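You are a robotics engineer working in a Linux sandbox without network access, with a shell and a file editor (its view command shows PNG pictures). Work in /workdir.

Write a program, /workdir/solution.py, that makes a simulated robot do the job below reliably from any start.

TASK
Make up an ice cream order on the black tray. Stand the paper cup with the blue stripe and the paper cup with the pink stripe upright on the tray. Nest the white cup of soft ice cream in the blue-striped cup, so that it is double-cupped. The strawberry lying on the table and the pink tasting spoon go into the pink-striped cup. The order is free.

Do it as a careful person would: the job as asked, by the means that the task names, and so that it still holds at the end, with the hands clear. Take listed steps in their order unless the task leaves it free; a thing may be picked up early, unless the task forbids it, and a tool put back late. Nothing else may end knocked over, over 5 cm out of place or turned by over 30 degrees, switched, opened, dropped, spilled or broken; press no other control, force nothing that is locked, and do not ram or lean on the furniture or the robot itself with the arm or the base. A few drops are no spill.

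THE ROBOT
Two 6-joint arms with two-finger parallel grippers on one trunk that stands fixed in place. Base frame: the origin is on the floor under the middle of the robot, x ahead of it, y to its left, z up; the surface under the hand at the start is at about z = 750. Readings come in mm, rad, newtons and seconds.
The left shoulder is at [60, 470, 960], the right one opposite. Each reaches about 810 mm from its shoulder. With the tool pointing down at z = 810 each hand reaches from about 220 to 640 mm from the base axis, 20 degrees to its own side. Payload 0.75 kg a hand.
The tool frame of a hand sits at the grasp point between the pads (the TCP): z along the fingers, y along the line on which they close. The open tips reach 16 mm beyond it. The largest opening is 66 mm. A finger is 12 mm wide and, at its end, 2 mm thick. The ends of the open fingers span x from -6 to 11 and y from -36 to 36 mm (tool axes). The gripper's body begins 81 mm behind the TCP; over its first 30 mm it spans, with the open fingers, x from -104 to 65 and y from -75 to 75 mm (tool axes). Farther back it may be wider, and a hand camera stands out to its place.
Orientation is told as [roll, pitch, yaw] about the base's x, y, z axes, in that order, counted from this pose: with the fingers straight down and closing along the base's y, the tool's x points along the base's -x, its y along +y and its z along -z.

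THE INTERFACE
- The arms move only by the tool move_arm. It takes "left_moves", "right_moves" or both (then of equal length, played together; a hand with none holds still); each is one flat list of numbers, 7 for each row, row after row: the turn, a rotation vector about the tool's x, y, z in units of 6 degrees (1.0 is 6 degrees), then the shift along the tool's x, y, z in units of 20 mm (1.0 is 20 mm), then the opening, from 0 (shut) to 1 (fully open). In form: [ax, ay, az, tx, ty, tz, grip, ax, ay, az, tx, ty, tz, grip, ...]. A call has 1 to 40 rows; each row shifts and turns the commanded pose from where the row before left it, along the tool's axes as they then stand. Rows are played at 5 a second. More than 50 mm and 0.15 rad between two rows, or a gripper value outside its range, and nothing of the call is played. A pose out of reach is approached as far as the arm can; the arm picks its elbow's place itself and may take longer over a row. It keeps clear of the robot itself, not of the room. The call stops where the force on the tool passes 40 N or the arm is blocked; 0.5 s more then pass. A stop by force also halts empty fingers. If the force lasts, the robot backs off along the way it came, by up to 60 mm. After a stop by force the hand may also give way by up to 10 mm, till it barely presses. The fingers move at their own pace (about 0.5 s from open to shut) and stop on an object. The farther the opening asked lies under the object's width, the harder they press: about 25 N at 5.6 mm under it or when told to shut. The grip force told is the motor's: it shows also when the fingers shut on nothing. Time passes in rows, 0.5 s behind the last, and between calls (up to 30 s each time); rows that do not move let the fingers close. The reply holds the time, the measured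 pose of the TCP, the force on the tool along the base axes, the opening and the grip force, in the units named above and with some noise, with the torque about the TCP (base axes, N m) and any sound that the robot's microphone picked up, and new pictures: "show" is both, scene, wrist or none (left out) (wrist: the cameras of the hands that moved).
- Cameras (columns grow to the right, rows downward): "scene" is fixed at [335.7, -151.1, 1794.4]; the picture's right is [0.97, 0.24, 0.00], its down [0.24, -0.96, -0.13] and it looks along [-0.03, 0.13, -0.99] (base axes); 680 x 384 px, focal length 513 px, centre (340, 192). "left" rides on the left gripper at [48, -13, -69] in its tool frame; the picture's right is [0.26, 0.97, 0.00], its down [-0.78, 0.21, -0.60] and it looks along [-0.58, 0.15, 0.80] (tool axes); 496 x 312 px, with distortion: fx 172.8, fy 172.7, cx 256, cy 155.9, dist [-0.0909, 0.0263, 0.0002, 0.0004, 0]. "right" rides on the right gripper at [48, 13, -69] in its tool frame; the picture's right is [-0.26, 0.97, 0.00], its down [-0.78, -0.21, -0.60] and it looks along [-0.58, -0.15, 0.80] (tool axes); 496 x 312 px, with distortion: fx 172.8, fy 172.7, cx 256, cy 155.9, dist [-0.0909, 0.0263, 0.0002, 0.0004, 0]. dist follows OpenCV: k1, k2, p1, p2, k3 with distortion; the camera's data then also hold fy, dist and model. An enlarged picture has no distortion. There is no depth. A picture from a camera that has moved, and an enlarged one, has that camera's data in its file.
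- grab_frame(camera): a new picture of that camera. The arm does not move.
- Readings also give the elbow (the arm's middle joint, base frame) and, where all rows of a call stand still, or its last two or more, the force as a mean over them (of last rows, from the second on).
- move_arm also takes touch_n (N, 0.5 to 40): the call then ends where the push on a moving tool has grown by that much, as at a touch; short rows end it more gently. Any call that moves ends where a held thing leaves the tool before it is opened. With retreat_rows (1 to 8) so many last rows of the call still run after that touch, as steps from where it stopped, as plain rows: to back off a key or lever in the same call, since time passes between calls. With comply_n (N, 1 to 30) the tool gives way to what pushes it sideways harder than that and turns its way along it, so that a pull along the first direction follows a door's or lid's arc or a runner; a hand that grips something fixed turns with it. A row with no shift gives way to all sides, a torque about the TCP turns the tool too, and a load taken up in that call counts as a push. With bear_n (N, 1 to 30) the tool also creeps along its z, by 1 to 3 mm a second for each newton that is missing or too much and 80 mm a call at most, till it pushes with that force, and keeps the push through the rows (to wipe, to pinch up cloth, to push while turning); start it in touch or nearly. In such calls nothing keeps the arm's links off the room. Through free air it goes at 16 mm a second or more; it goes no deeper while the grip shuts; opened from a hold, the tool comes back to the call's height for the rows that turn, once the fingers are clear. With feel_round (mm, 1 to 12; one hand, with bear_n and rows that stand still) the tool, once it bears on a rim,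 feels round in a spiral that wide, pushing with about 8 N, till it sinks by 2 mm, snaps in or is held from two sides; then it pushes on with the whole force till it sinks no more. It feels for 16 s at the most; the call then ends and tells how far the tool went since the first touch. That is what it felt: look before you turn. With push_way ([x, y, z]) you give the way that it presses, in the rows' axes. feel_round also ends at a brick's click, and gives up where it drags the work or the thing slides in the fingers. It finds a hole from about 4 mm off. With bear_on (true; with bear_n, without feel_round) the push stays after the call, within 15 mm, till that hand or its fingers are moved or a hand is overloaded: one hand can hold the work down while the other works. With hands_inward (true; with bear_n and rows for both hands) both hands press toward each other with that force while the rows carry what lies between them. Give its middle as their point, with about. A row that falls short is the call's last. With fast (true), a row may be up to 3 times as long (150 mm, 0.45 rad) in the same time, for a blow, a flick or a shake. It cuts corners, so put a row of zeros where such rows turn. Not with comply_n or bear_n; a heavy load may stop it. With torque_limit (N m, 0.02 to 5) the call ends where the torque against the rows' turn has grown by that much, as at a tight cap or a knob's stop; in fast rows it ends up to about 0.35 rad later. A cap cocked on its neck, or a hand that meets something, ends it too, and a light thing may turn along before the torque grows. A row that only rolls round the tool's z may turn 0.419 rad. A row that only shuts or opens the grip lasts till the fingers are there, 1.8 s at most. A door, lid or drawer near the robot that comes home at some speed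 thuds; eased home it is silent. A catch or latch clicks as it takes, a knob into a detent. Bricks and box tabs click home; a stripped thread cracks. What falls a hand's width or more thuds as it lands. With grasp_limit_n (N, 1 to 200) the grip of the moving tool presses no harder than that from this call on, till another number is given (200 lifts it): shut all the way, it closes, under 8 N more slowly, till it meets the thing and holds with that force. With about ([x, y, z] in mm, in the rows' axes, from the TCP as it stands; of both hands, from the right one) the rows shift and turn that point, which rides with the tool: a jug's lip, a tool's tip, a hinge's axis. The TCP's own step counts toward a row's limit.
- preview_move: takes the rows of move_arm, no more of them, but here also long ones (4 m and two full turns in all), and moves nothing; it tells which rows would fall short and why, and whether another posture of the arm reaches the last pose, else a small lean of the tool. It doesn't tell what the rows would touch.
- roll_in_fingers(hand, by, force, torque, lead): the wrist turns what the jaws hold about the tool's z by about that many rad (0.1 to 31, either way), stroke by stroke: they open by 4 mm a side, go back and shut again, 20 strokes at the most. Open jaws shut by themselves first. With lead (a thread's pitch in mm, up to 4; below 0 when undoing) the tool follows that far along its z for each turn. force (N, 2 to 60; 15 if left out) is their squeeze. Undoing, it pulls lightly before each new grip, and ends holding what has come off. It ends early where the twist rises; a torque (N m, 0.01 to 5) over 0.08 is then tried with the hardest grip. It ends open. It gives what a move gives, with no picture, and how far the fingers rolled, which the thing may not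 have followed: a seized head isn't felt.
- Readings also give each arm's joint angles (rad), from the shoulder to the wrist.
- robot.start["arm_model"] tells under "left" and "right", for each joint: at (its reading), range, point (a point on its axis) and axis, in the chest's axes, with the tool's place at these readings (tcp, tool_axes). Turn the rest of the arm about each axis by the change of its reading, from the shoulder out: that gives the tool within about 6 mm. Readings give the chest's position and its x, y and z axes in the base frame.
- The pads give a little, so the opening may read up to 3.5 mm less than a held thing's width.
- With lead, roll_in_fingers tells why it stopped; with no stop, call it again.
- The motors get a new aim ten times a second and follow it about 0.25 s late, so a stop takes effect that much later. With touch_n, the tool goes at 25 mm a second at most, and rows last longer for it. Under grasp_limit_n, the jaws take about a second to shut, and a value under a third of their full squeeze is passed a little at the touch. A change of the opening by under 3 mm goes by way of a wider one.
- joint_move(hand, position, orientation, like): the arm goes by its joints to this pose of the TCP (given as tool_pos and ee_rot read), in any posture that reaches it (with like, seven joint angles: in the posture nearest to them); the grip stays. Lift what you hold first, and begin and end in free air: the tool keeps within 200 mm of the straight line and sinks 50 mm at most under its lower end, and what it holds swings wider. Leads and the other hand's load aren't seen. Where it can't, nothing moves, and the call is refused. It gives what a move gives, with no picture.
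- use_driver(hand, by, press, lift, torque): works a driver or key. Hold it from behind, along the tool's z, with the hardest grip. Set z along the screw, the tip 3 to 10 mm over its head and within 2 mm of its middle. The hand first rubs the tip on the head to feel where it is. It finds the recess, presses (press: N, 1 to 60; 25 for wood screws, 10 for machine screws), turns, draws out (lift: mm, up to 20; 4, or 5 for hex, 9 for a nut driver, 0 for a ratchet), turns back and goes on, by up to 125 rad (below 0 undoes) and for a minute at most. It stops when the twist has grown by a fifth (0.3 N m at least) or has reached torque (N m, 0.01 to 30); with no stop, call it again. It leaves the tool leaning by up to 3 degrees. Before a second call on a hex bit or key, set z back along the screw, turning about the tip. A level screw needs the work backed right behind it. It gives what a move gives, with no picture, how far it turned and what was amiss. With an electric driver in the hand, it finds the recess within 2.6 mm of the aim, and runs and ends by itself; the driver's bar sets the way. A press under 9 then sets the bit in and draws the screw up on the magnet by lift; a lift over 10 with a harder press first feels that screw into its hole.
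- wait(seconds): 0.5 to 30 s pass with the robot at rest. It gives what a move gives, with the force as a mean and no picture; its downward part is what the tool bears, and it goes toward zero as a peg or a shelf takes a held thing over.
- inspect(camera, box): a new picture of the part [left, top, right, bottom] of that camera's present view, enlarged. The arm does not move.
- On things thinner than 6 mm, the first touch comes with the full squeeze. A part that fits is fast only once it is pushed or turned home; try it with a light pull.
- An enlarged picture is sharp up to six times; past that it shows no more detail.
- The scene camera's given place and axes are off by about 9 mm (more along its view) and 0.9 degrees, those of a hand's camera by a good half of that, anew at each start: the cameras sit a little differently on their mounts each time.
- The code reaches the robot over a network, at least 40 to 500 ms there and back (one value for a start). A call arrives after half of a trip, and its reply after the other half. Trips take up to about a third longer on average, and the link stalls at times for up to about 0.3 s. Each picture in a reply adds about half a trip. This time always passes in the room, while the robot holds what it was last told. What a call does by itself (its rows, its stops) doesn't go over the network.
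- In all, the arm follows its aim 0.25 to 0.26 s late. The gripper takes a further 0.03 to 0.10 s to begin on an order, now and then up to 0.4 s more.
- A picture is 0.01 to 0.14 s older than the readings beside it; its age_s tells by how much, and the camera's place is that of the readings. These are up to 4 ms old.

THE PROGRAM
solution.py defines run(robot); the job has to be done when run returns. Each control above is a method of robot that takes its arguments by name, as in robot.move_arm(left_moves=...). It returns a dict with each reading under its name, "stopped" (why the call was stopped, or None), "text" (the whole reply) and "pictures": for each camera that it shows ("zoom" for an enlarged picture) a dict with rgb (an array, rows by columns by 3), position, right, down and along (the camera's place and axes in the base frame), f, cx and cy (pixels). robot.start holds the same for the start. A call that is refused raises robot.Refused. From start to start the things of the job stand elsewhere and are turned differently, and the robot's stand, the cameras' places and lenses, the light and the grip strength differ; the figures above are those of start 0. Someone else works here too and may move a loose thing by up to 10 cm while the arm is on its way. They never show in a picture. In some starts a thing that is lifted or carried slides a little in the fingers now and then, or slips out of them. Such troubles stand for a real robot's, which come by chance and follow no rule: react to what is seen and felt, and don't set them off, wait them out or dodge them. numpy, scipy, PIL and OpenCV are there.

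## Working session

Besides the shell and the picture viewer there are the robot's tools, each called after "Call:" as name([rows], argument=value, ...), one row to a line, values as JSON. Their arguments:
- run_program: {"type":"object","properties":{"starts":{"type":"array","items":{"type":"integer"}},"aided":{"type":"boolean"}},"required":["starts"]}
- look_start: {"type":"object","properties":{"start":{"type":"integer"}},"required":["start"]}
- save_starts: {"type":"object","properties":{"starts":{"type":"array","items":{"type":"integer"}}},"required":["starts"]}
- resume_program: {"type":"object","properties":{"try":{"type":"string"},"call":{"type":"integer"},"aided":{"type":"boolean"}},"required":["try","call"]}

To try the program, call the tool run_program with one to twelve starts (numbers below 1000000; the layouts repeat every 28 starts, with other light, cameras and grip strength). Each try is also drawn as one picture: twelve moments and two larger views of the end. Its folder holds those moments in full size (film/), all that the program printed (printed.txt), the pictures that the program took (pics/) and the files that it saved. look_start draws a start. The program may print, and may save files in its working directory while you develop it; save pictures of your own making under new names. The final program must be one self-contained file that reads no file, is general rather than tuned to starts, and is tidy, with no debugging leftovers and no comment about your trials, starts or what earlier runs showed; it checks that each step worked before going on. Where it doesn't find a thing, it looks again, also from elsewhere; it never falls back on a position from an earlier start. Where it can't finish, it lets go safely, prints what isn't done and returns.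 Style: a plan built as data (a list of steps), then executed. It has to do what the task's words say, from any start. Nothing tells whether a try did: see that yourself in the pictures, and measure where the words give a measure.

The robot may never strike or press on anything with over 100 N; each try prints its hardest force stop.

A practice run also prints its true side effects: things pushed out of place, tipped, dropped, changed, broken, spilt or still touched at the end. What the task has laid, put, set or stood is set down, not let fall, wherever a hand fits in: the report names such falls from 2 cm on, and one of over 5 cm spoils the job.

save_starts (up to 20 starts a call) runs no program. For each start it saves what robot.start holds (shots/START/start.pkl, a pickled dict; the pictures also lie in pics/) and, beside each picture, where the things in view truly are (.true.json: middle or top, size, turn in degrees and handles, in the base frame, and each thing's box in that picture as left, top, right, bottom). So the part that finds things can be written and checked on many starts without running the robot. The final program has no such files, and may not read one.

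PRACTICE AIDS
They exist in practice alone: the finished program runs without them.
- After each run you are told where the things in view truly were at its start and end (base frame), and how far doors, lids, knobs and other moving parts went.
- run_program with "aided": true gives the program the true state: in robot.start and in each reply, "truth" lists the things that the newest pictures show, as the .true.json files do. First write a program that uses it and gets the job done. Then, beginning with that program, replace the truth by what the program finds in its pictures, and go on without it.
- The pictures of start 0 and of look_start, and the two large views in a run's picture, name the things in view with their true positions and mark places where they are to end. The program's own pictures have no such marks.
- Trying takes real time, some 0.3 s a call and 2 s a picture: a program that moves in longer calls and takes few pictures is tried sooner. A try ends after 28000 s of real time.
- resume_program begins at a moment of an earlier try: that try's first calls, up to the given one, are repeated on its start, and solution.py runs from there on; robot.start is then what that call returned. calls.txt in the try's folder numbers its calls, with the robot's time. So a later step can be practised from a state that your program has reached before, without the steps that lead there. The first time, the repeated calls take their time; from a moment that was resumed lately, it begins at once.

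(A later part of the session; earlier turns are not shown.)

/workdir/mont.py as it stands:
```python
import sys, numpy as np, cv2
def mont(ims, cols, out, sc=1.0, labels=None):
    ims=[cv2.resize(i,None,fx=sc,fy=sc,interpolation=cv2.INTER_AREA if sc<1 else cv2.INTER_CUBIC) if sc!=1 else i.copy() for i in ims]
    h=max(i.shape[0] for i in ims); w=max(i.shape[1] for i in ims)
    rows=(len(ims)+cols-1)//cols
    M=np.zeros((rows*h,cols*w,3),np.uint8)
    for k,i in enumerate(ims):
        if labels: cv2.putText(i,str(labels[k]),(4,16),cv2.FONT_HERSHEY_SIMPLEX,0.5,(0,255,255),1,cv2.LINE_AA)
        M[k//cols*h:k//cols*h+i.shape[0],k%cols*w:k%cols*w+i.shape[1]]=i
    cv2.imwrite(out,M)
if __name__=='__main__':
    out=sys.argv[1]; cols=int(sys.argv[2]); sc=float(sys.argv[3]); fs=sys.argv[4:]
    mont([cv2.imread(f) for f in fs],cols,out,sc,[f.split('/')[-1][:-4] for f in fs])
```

View /workdir/w/b.png

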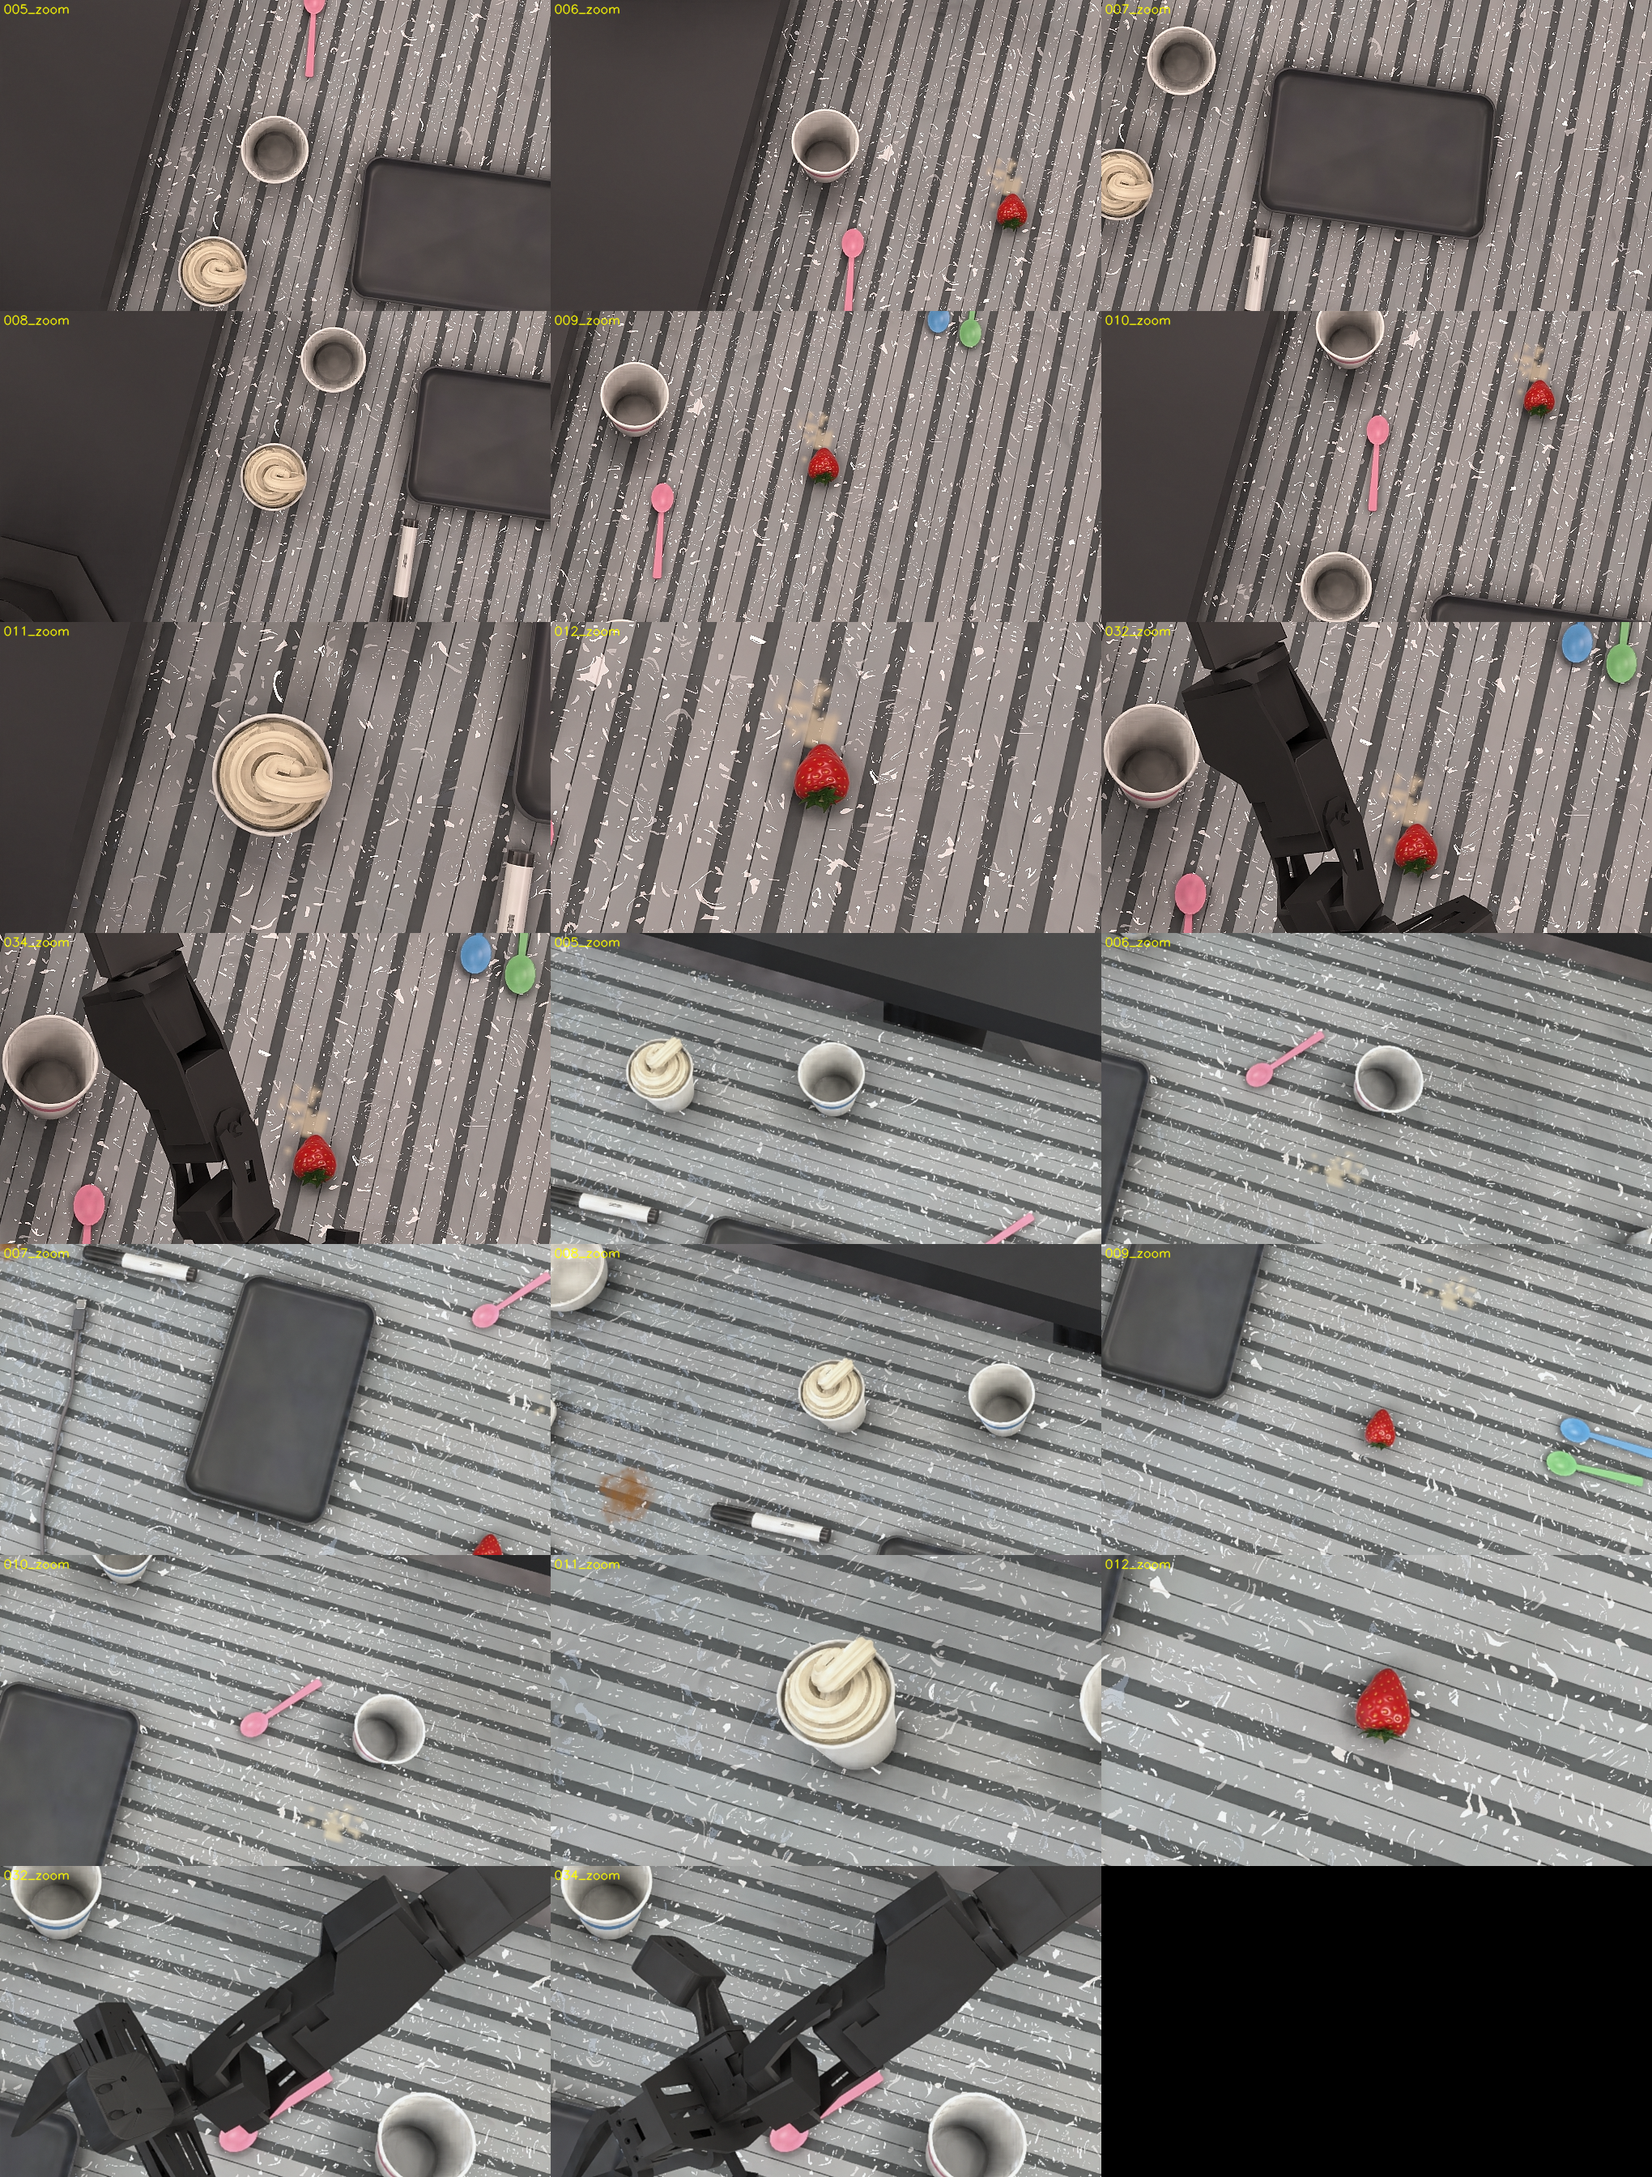

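```bash
cd /workdir; mkdir -p src; cat > src/a_cam.py <<'E'
import numpy as np
import cv2
from scipy import ndimage
from scipy.optimize import least_squares
from scipy.spatial.transform import Rotation

TABLE = 750.0


def turn(rotvec):
    return Rotation.from_rotvec(rotvec).as_matrix()


class View:
    """A picture with its camera. The columns of `axes` are right, down and along."""

    def __init__(self, picture):
        self.rgb = np.ascontiguousarray(picture["rgb"], np.uint8)
        self.place = np.array(picture["position"], float)
        u, _, vt = np.linalg.svd(np.column_stack([picture[k] for k in ("right", "down", "along")]))
        self.axes = u @ vt
        self.matrix = np.array([[picture["f"], 0, picture["cx"] - 0.5],
                                [0, picture.get("fy", picture["f"]), picture["cy"] - 0.5], [0, 0, 1.0]])
        self.dist = np.array(picture.get("dist", np.zeros(5)), float)
        self.usable = np.ones(self.rgb.shape[:2], np.uint8)

    def pixels_of_local(self, local):
        depth = np.maximum(local[..., 2], 1e-3)
        x, y = np.clip(local[..., 0] / depth, -3, 3), np.clip(local[..., 1] / depth, -3, 3)
        k1, k2, p1, p2, k3 = self.dist
        r = x * x + y * y
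        s = 1 + r * (k1 + r * (k2 + r * k3))
        x, y = x * s + 2 * p1 * x * y + p2 * (r + 2 * x * x), y * s + p1 * (r + 2 * y * y) + 2 * p2 * x * y
        return np.stack([x * self.matrix[0, 0] + self.matrix[0, 2], y * self.matrix[1, 1] + self.matrix[1, 2]], -1)

    def pixels(self, points):
        return self.pixels_of_local((np.asarray(points, float) - self.place) @ self.axes)

    def local_rays(self, pixels):
        flat = cv2.undistortPointsIter(np.asarray(pixels, float).reshape(-1, 1, 2), self.matrix, self.dist, None, None,
                                       (cv2.TERM_CRITERIA_COUNT, 30, 0)).reshape(-1, 2)
        return np.column_stack([flat, np.ones(len(flat))])

    def on_plane(self, pixels, z):
        rays = self.local_rays(pixels) @ self.axes.T
        return self.place + rays * ((z - self.place[2]) / np.minimum(rays[:, 2], -1e-3))[:, None]

    def sample(self, image, points):
        """The image's values at a 2-D array of points, and which of them it really shows."""
        uv = self.pixels(points).astype(np.float32)
        seen = cv2.remap(self.usable, uv[..., 0], uv[..., 1], cv2.INTER_NEAREST) > 0
        return cv2.remap(image, uv[..., 0], uv[..., 1], cv2.INTER_LINEAR, borderMode=cv2.BORDER_REPLICATE), seen

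    def grain(self, points):
        """Millimetres of a level surface that one pixel spans at these points, the longer way."""
        offset = points - self.place
        distance = np.linalg.norm(offset, axis=-1)
        along = np.maximum(offset @ self.axes[:, 2], 1e-3)
        return along / self.matrix[0, 0] * distance / np.maximum(-offset[..., 2], 1e-3)


def level_grid(low, high, z, step=1.0):
    x, y = np.meshgrid(np.arange(low[0], high[0], step), np.arange(low[1], high[1], step))
    return np.stack([x, y, np.full_like(x, z)], -1)
E
cat > reg.py <<'E'
import pickle,sys,time
exec(open('src/a_cam.py').read())
from lib0 import rpy2R
from mont import mont
np.set_printoptions(precision=1,suppress=True,linewidth=200)
LOW,HIGH=np.array([100.,-700]),np.array([950.,700])
def gray(v): return np.log(v.rgb.astype(np.float32).mean(2)+20)
def build(views):
    G=level_grid(LOW,HIGH,TABLE); out=np.zeros(G.shape[:2],np.float32); best=np.full(G.shape[:2],9.)
    for v in views:
        g,s=v.sample(gray(v),G); r=v.grain(G); m=s&(r<best); out[m]=g[m]; best[m]=r[m]
    return out,best
def feat(g,kind):
    if kind=='top':
        g=cv2.GaussianBlur(g,(0,0),0.8)
        o=cv2.morphologyEx(g,cv2.MORPH_OPEN,cv2.getStructuringElement(cv2.MORPH_ELLIPSE,(9,9)))
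        f=cv2.GaussianBlur(np.minimum(g-o,0.25),(0,0),1.2)
        return f
    if kind=='dir':
        g=cv2.GaussianBlur(g,(0,0),1.2)
        return g-cv2.GaussianBlur(g,(1,25),0,sigmaY=4)
    if kind=='band':
        return cv2.GaussianBlur(g,(0,0),1.2)-cv2.GaussianBlur(g,(0,0),4)
def matches(v,F,ok,kind,half,search,stride):
    lo=np.clip(np.round(v.place[:2]-330),LOW,HIGH); hi=np.clip(np.round(v.place[:2]+330),LOW,HIGH)
    G=level_grid(lo,hi,TABLE); g,s=v.sample(gray(v),G); s&=v.grain(G)<3.0
    f=feat(g,kind); off=(lo-LOW).astype(int)
    s=cv2.erode(s.astype(np.uint8),np.ones((2*half+1,)*2,np.uint8),borderValue=0)
    A=[];B=[];S=[]
    for r in range(half,f.shape[0]-half,stride):
        for c in range(half,f.shape[1]-half,stride):
            if not s[r,c]: continue
            R,C=r+off[1],c+off[0]; k=half+search
            if R-k<0 or C-k<0 or R+k>=F.shape[0] or C+k>=F.shape[1] or not ok[R,C]: continue
            m=cv2.matchTemplate(F[R-k:R+k+1,C-k:C+k+1],f[r-half:r+half+1,c-half:c+half+1],cv2.TM_CCOEFF_NORMED)
            _,sc,_,(x,y)=cv2.minMaxLoc(m)
            if 0<x<2*search and 0<y<2*search and sc>0.4:
                dx=0.5*(m[y,x-1]-m[y,x+1])/(m[y,x-1]-2*sc+m[y,x+1]-1e-9); dy=0.5*(m[y-1,x]-m[y+1,x])/(m[y-1,x]-2*sc+m[y+1,x]-1e-9)
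                A.append(G[r,c]);B.append(G[r,c]+[x+dx-search,y+dy-search,0]);S.append(sc)
    return np.array(A),np.array(B),np.array(S),f*(s>0)
def solve(v,A,B):
    uv=v.pixels(A); p0,M0=v.place.copy(),v.axes.copy()
    def res(x): return (v.pixels_of_local((B-p0-x[:3])@(turn(x[3:]/150)@M0))-uv).ravel()
    x=least_squares(res,np.zeros(6),loss='soft_l1',f_scale=0.7).x
    v.place,v.axes=p0+x[:3],turn(x[3:]/150)@M0
    return np.median(np.abs(res(x)))
if __name__=='__main__':
  for run in sys.argv[1:]:
    L=pickle.load(open(run+'/log.pkl','rb'))
    M,best=build([View(r['pictures']['zoom']) for n,k,r in L[4:10]]+[View(L[3][2]['pictures']['scene'])])
    F={k:feat(M,k) for k in ('top','dir','band')}
    ok=best<4
    for i,(n,k,r) in enumerate(L):
        for side in ('left','right'):
            if side not in r.get('pictures',{}) or r[side+'_opening']<60: continue
            o=[]
            for kind in ('top','dir'):
                v=View(r['pictures'][side]); p0,M0=v.place.copy(),v.axes.copy()
                dark=cv2.morphologyEx((v.rgb.max(2)<55).astype(np.uint8),cv2.MORPH_OPEN,np.ones((7,7)))
                v.usable=1-cv2.dilate(dark,np.ones((5,5)))
                t=time.time(); s=kind
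                for kd,h,se,st,th in ((kind,16,45,12,4),(kind,14,8,12,2),(kind,14,3,12,1.5)):
                    A,B,S,f=matches(v,F[kd],ok,kd,h,se,st)
                    if len(A)<8: s+=' few';break
                    H,inl=cv2.findHomography(A[:,:2],B[:,:2],cv2.RANSAC,th,maxIters=5000); inl=inl.ravel()>0
                    e=solve(v,A[inl],B[inl]); s+=f' {inl.sum()}/{len(A)} s{np.median(S[inl]):.2f} e{e:.2f}'
                s+=f' t{time.time()-t:.1f}'
                o.append(s+f' dp {v.place-p0} dr {np.degrees(Rotation.from_matrix(v.axes@M0.T).as_rotvec())}')
            print(i,side,np.array(r[side+'_tool_pos']).round(),'\n    '+'\n    '.join(o))
E
python3 reg.py runs/004_start0 runs/004_start1
```

```text
0 left [ 328.  132. 1008.] 
    top 159/772 s0.64 e0.38 170/393 s0.60 e0.30 154/233 s0.60 e0.25 t1.6 dp [3.6 5.8 0.1] dr [ 2.3  1.6 -1.6]
    dir 163/651 s0.61 e0.42 169/342 s0.61 e0.31 147/191 s0.61 e0.26 t1.4 dp [ 2.5 -0.4 -5.8] dr [ 3.6  1.5 -1.6]
0 right [ 274.  -94. 1085.] 
    top 67/754 s0.86 e2.21 61/330 s0.79 e0.83 26/51 s0.84 e0.29 t1.9 dp [ 54.1  80.4 -39.6] dr [-7.5 11.9  0.6]
    dir 65/500 s0.59 e0.52 53/182 s0.54 e0.32 40/77 s0.55 e0.22 t1.6 dp [-10.6 -18.4  -2. ] dr [ 7.3  1.8 -1.3]
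13 left [262. 169. 909.] 
    top 27/502 s0.78 e1.92 35/127 s0.74 e0.43 28/44 s0.74 e0.29 t1.2 dp [ 19.3  68.8 -46.5] dr [-10.7  11.3   2.9]
    dir 29/394 s0.71 e1.65 21/49 s0.54 e0.71 19/24 s0.64 e0.20 t0.9 dp [-17.  109.9 -64.9] dr [-23.8  -1.8  -2.1]
14 left [263. 168. 858.] 
    top 24/363 s0.76 e2.03 18/48 s0.84 e0.76 17/19 s0.83 e0.78 t0.6 dp [-25.2  78.2 -66.4] dr [-22.5  -5.8   1.6]
    dir 26/269 s0.67 e1.94 23/42 s0.67 e0.37 17/24 s0.72 e0.39 t0.8 dp [-15.   61.9 -60.8] dr [-15.1  -0.6   5.1]
16 left [476. 165. 883.] 
    top 20/344 s0.51 e0.71 24/99 s0.53 e0.33 16/29 s0.49 e0.33 t1.1 dp [-23.8   3.9  26.1] dr [2.6 6.5 4.4]
    dir 19/221 s0.64 e0.96 19/43 s0.51 e0.55 17/21 s0.51 e0.40 t0.9 dp [26.6 -5.5  5.4] dr [ 5.5 12.2  6.1]
17 left [482. 163. 818.] 
    top 16/201 s0.57 e0.83 20/53 s0.53 e0.53 16/21 s0.58 e0.42 t0.6 dp [ 12.4 -23.4   0.6] dr [ 3.7 -1.5  3.5]
    dir 20/116 s0.66 e1.24 17/30 s0.65 e0.26 18/19 s0.58 e0.09 t0.6 dp [ -1.1  12.  -27.5] dr [-0.7 -7.1 -0.9]
22 left [322.  47. 888.] 
    top 50/425 s0.70 e1.05 47/159 s0.62 e0.46 36/63 s0.64 e0.31 t0.8 dp [ 7.  12.2 -3.3] dr [ 1.4  2.7 -1.2]
    dir 35/363 s0.64 e0.81 36/105 s0.57 e0.58 28/32 s0.68 e0.33 t1.1 dp [-33.3  23.5  -9.1] dr [-1.4 -8.8  0.3]
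23 left [320.  48. 953.] 
    top 40/439 s0.81 e1.06 32/96 s0.59 e0.66 27/43 s0.77 e0.44 t0.7 dp [-28.7  33.  -49.6] dr [-1.2 -5.2 -3.9]
    dir 58/381 s0.61 e0.59 56/152 s0.61 e0.46 28/58 s0.59 e0.28 t0.8 dp [ 9.5 -7.2 -8. ] dr [ 6.2  2.7 -1.3]
24 left [ 507. -101.  922.] 
    top 15/163 s0.51 e0.67 23/67 s0.57 e0.53 18/26 s0.60 e0.16 t0.6 dp [34.6 27.9  7.9] dr [-3.1 10.9 -1.3]
    dir 51/150 s0.61 e0.67 28/85 s0.55 e0.32 30/41 s0.60 e0.29 t0.5 dp [10.3 14.6 -5.8] dr [ 2.2  1.2 -3.1]
32 right [315. -98. 908.] 
    top 47/590 s0.86 e1.21 47/167 s0.88 e0.77 38/56 s0.89 e0.38 t0.9 dp [ -5.1   2.1 -54.3] dr [4.9 4.  0.9]
    dir 41/479 s0.68 e1.48 18/51 s0.57 e0.52 15/20 s0.69 e0.56 t0.8 dp [-59.3  29.1 -71.1] dr [ -2.  -14.3  -4.2]
33 right [316. -97. 856.] 
    top 29/410 s0.79 e2.22 23/67 s0.88 e0.65 21/24 s0.79 e0.42 t0.7 dp [ -5.2   4.  -55.6] dr [3.5 4.5 3.3]
    dir 29/335 s0.61 e0.94 36/105 s0.55 e0.59 29/51 s0.62 e0.34 t0.8 dp [-7.5 20.1 -3.3] dr [-0.7  1.7 -3.3]
35 right [ 543. -140.  882.] 
    top 27/360 s0.58 e0.86 46/155 s0.62 e0.48 40/77 s0.64 e0.38 t0.8 dp [-2.  -0.1  1.7] dr [ 4.5  1.6 -2.3]
    dir 62/265 s0.67 e0.80 52/147 s0.66 e0.61 32/60 s0.69 e0.37 t0.9 dp [-2.1 -3.2  1.7] dr [ 4.8  1.6 -1.7]
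36 right [ 547. -137.  818.] 
    top 20/198 s0.62 e0.90 34/93 s0.61 e0.70 24/40 s0.58 e0.60 t0.7 dp [-2.4  2.6  0.5] dr [ 2.8  0.1 -0.9]
    dir 46/183 s0.68 e1.32 38/98 s0.71 e1.02 28/42 s0.69 e0.61 t0.7 dp [-11.5  15.   -7.6] dr [-0.4 -4.5 -6.7]
39 right [ 284. -306.  886.] 
    top 14/174 s0.68 e1.15 20/57 s0.45 e0.27 13/18 s0.49 e0.20 t0.8 dp [-27.5  73.6 -10.8] dr [ -1.9   0.5 -18.6]
    dir 18/135 s0.52 e0.57 19/38 s0.54 e0.26 16/17 s0.52 e0.25 t0.8 dp [-20.2 -21.5   4.6] dr [-3.7 -1.9 -0.3]
40 right [ 285. -305.  817.] 
    top 14/132 s0.54 e0.63 10/21 s0.46 e0.65 9/9 s0.47 e0.60 t0.6 dp [ 51.2  -7.  -20.9] dr [ 4.6  8.8 11.5]
    dir 16/99 s0.49 e0.25 11/22 s0.51 e0.33 11/11 s0.51 e0.12 t0.7 dp [-17.1 -19.9  17.3] dr [-4.2  2.3  3.4]
0 left [ 303.  185. 1090.] 
    top 28/750 s0.64 e0.83 51/276 s0.56 e0.38 38/69 s0.55 e0.25 t2.2 dp [169.   21.9 -39.8] dr [-1.5 25.9  1.1]
    dir 46/690 s0.55 e0.63 53/202 s0.59 e0.40 41/68 s0.56 e0.25 t1.3 dp [ 53.8  83.5 -12.7] dr [-10.1   9.7  -1.7]
0 right [ 331. -125. 1007.] 
    top 34/812 s0.68 e0.79 29/162 s0.58 e0.84 21/46 s0.74 e0.39 t1.5 dp [-104.5  -17.6  -89.4] dr [ -0.8 -17.6  -1.8]
    dir 63/711 s0.61 e0.61 63/234 s0.58 e0.61 41/95 s0.61 e0.22 t1.3 dp [ 8.8 14.  -2.9] dr [-4.5  1.1  0.1]
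13 left [415. 264. 907.] 
    top 34/671 s0.59 e1.33 41/200 s0.53 e0.85 19/49 s0.51 e0.29 t1.5 dp [87.4 -5.7 11.4] dr [ 3.1 22.6  1.4]
    dir 103/581 s0.59 e0.55 84/209 s0.57 e0.48 63/112 s0.57 e0.36 t1.2 dp [-5.8  7.3 -7.8] dr [-0.1  0.8  0.2]
14 left [417. 263. 856.] 
    top 23/395 s0.83 e1.97 16/40 s0.70 e0.74 13/20 s0.69 e0.55 t0.9 dp [-77.9  26.  -91.3] dr [ -1.1 -32.7  -2.1]
    dir 76/347 s0.57 e0.37 76/143 s0.56 e0.34 60/99 s0.58 e0.42 t1.0 dp [-5.1 10.6 -6.3] dr [-0.5  0.8 -0.1]
16 left [682. 203. 878.] 
    top 20/266 s0.56 e1.12 24/78 s0.52 e0.48 17/23 s0.54 e0.26 t1.0 dp [ 10.1 -17.4   0.3] dr [5.1 2.8 0.6]
    dir 26/231 s0.56 e1.27 22/61 s0.58 e0.73 21/25 s0.56 e0.32 t1.0 dp [43.8  9.7 -3.3] dr [-1.  12.5 -2. ]
17 left [685. 202. 814.] 
    top 14/179 s0.56 e0.91 20/49 s0.58 e0.95 9/20 s0.52 e0.29 t0.9 dp [-45.  -10.8 -17.2] dr [  0.8 -14.7   7.8]
    dir 18/150 s0.48 e1.11 19/38 s0.47 e0.32 16/17 s0.46 e0.28 t0.8 dp [ -0.5 -26.  -29.1] dr [ 1.1 -6.3  3.3]
22 left [413. 158. 887.] 
    top 27/488 s0.63 e1.52 45/141 s0.55 e0.59 26/51 s0.56 e0.27 t1.4 dp [ -8.  -24.8   2.3] dr [8.8 0.4 1.6]
    dir 60/393 s0.70 e0.64 50/149 s0.74 e0.50 45/67 s0.74 e0.48 t1.3 dp [ 6.4 -6.  -4.5] dr [3.3 3.9 0.5]
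23 left [410. 159. 952.] 
    top 30/490 s0.65 e0.43 37/133 s0.63 e0.50 29/47 s0.66 e0.28 t1.5 dp [-63.  -16.1   2.5] dr [-2.8 -4.4 -3.2]
    dir 45/441 s0.63 e0.43 72/208 s0.59 e0.52 48/92 s0.60 e0.41 t1.4 dp [-5.7 15.9 -6.7] dr [ 0.6  2.8 -1. ]
24 left [551. -20. 921.] 
    top 17/149 s0.55 e1.24 17/51 s0.70 e0.32 12/21 s0.60 e0.40 t0.8 dp [  7.6  26.2 -18.4] dr [-2.5 -0.5 -2.7]
    dir 25/150 s0.63 e0.88 14/54 s0.64 e0.74 12/21 s0.67 e0.20 t0.9 dp [ -4.1 -20.3  -9.1] dr [4.9 2.7 4.7]
32 right [299. -59. 907.] 
    top 27/576 s0.62 e0.62 37/130 s0.65 e0.64 39/66 s0.53 e0.36 t1.3 dp [-9.4 -2.5 -6. ] dr [-2.  -3.2  1. ]
    dir 40/481 s0.52 e0.65 55/163 s0.50 e0.64 44/67 s0.51 e0.54 t1.3 dp [-1.1 -1.4 -7.8] dr [-2.2 -1.2  1. ]
33 right [299. -57. 856.] 
    top 22/405 s0.71 e1.73 41/162 s0.63 e0.57 28/44 s0.63 e0.26 t1.2 dp [14.8 11.  26.9] dr [-9.2  2.6  2. ]
    dir 27/311 s0.51 e0.89 38/106 s0.55 e0.77 30/40 s0.59 e0.35 t1.1 dp [-9.5  3.3 -9.5] dr [-2.1 -3.9  1.5]
35 right [592. -59. 881.] 
    top 19/355 s0.59 e1.39 24/114 s0.51 e0.36 19/28 s0.62 e0.25 t1.1 dp [  8.3  -1.2 -23. ] dr [ 0.8 -1.6  4.1]
    dir 33/321 s0.57 e0.81 39/107 s0.53 e0.59 24/44 s0.49 e0.30 t0.9 dp [-19.8   1.9 -18.3] dr [-0.6 -5.4 -0.1]
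36 right [596. -55. 818.] 
    top 14/204 s0.67 e1.30 16/36 s0.56 e0.57 8/9 s0.67 e0.30 t0.7 dp [ -6.7 -19.8  -8.6] dr [-1.6 -0.1  1. ]
    dir 23/191 s0.52 e0.67 22/69 s0.52 e0.44 11/19 s0.54 e0.14 t0.7 dp [-12.4  -4.3 -13.4] dr [ 3.6 -1.6 -0.6]
39 right [ 353. -310.  888.] 
    top 17/202 s0.56 e0.64 19/70 s0.51 e0.59 14/31 s0.52 e0.38 t0.6 dp [-57.5  50.9  23.8] dr [-15.8  -7.8  -7.3]
    dir 18/153 s0.57 e0.94 20/46 s0.49 e0.28 17/17 s0.50 e0.21 t0.6 dp [-3.1 -8.3 28.2] dr [-7.   1.9  6.3]
40 right [ 355. -310.  816.] 
    top 10/135 s0.50 e3.23 10/33 s0.51 e0.29 8/8 s0.47 e0.12 t0.6 dp [54.   8.7 13. ] dr [-1.5  5.4  9.8]
    dir 13/85 s0.53 e1.01 15/30 s0.56 e0.32 13/15 s0.53 e0.16 t0.5 dp [ -5.6 -44.6   1.9] dr [4.8 3.8 3.6]
```

```bash
cd /workdir; cat > t.py <<'E'
from reg import *
ims=[]
for run,idx in (('runs/004_start0',[(13,'left'),(17,'left'),(33,'right')]),('runs/004_start1',[(14,'left')])):
    L=pickle.load(open(run+'/log.pkl','rb'))
    M,best=build([View(r['pictures']['zoom']) for n,k,r in L[4:12]])
    for i,s in idx:
        v=View(L[i][2]['pictures'][s]); c=np.round(np.array(L[i][2][s+'_tool_pos'][:2])+[30,0])
        lo=c-150; G=level_grid(lo,c+150,TABLE); g,ok=v.sample(gray(v),G); o=(lo-LOW).astype(int)
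        for a in (M[o[1]:o[1]+300,o[0]:o[0]+300],g*ok):
            ims.append(cv2.cvtColor(np.clip(np.exp(a)-20,0,255).astype(np.uint8),8))
mont(ims,4,'w/a.png',1.6)
E
python3 t.py
```

```text
(no output)
```

View /workdir/w/a.png

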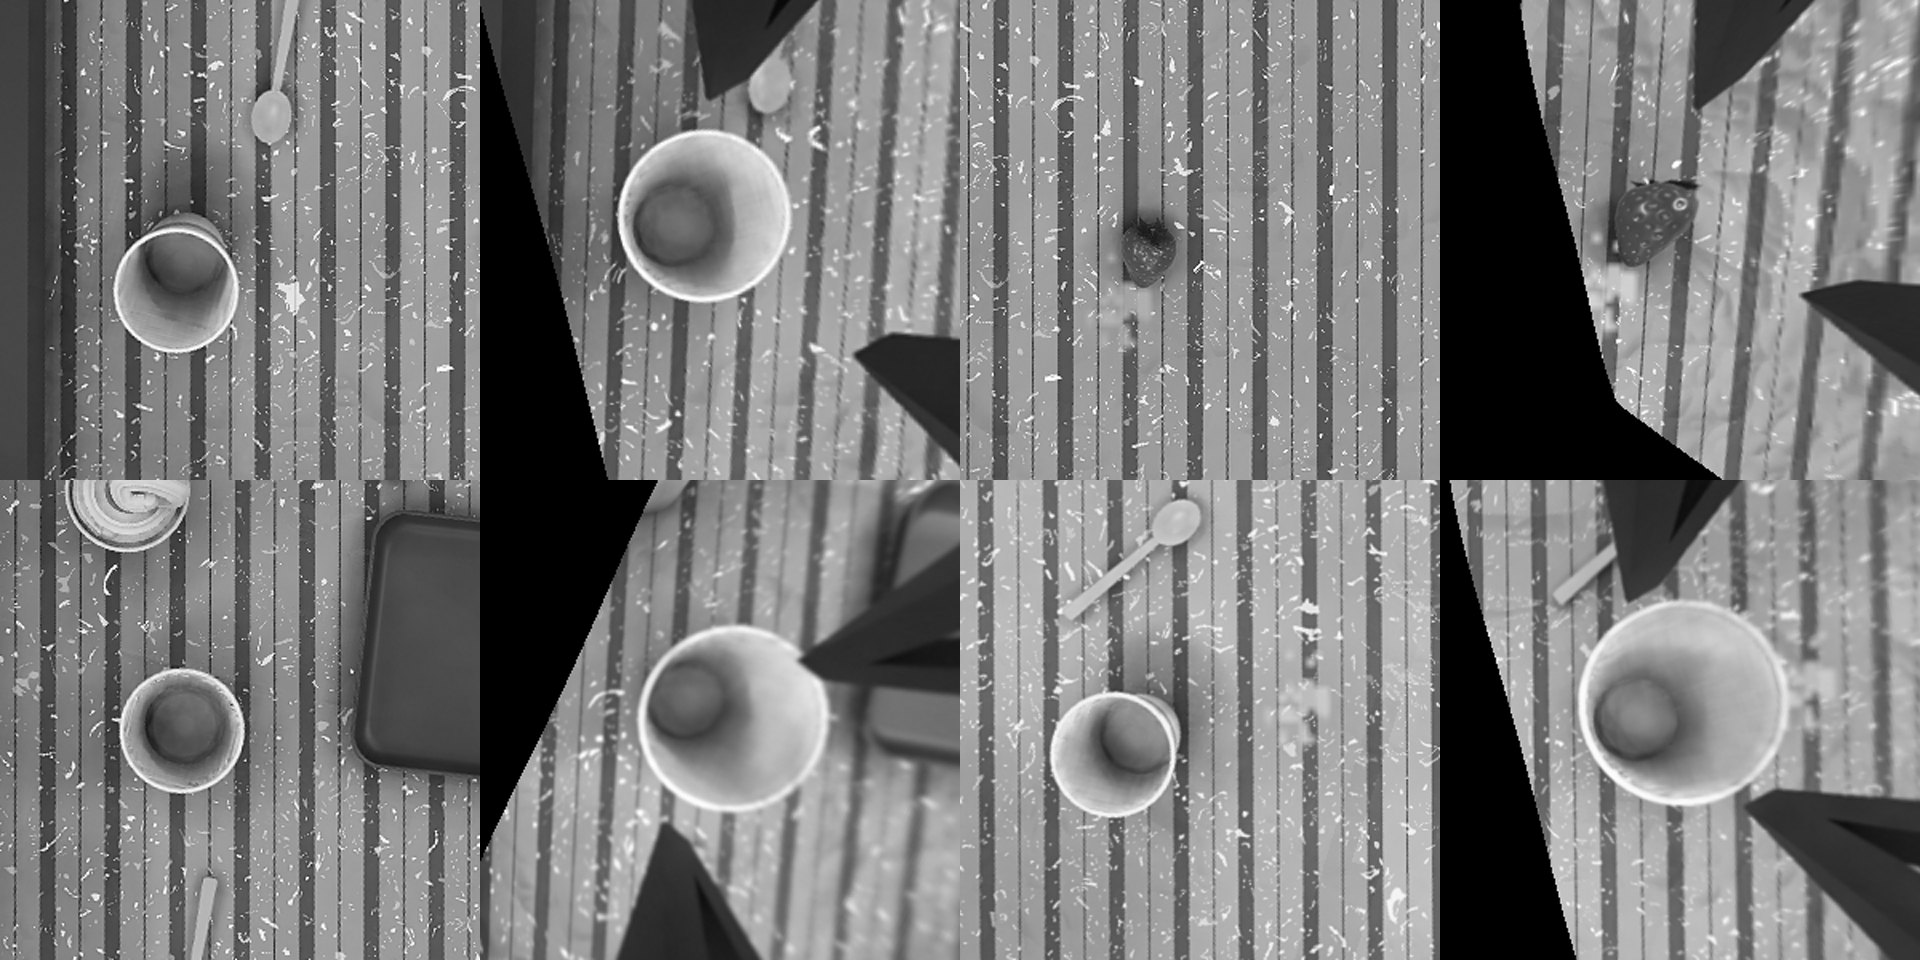

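```bash
cd /workdir; cat > t.py <<'E'
import cv2,numpy as np
from mont import mont
ims=[]
for f in ['shots/4/pics/000_left.png','shots/8/pics/000_right.png','shots/3/pics/000_right.png','shots/7/pics/000_right.png']:
    a=cv2.imread(f)[80:312,80:430]; a=(255*(a/255.)**0.55).astype(np.uint8)
    a=cv2.resize(a,None,fx=2.8,fy=2.8,interpolation=cv2.INTER_CUBIC); ims.append(a)
mont(ims,2,'w/a.png')
E
python3 t.py
```

```text
(no output)
```

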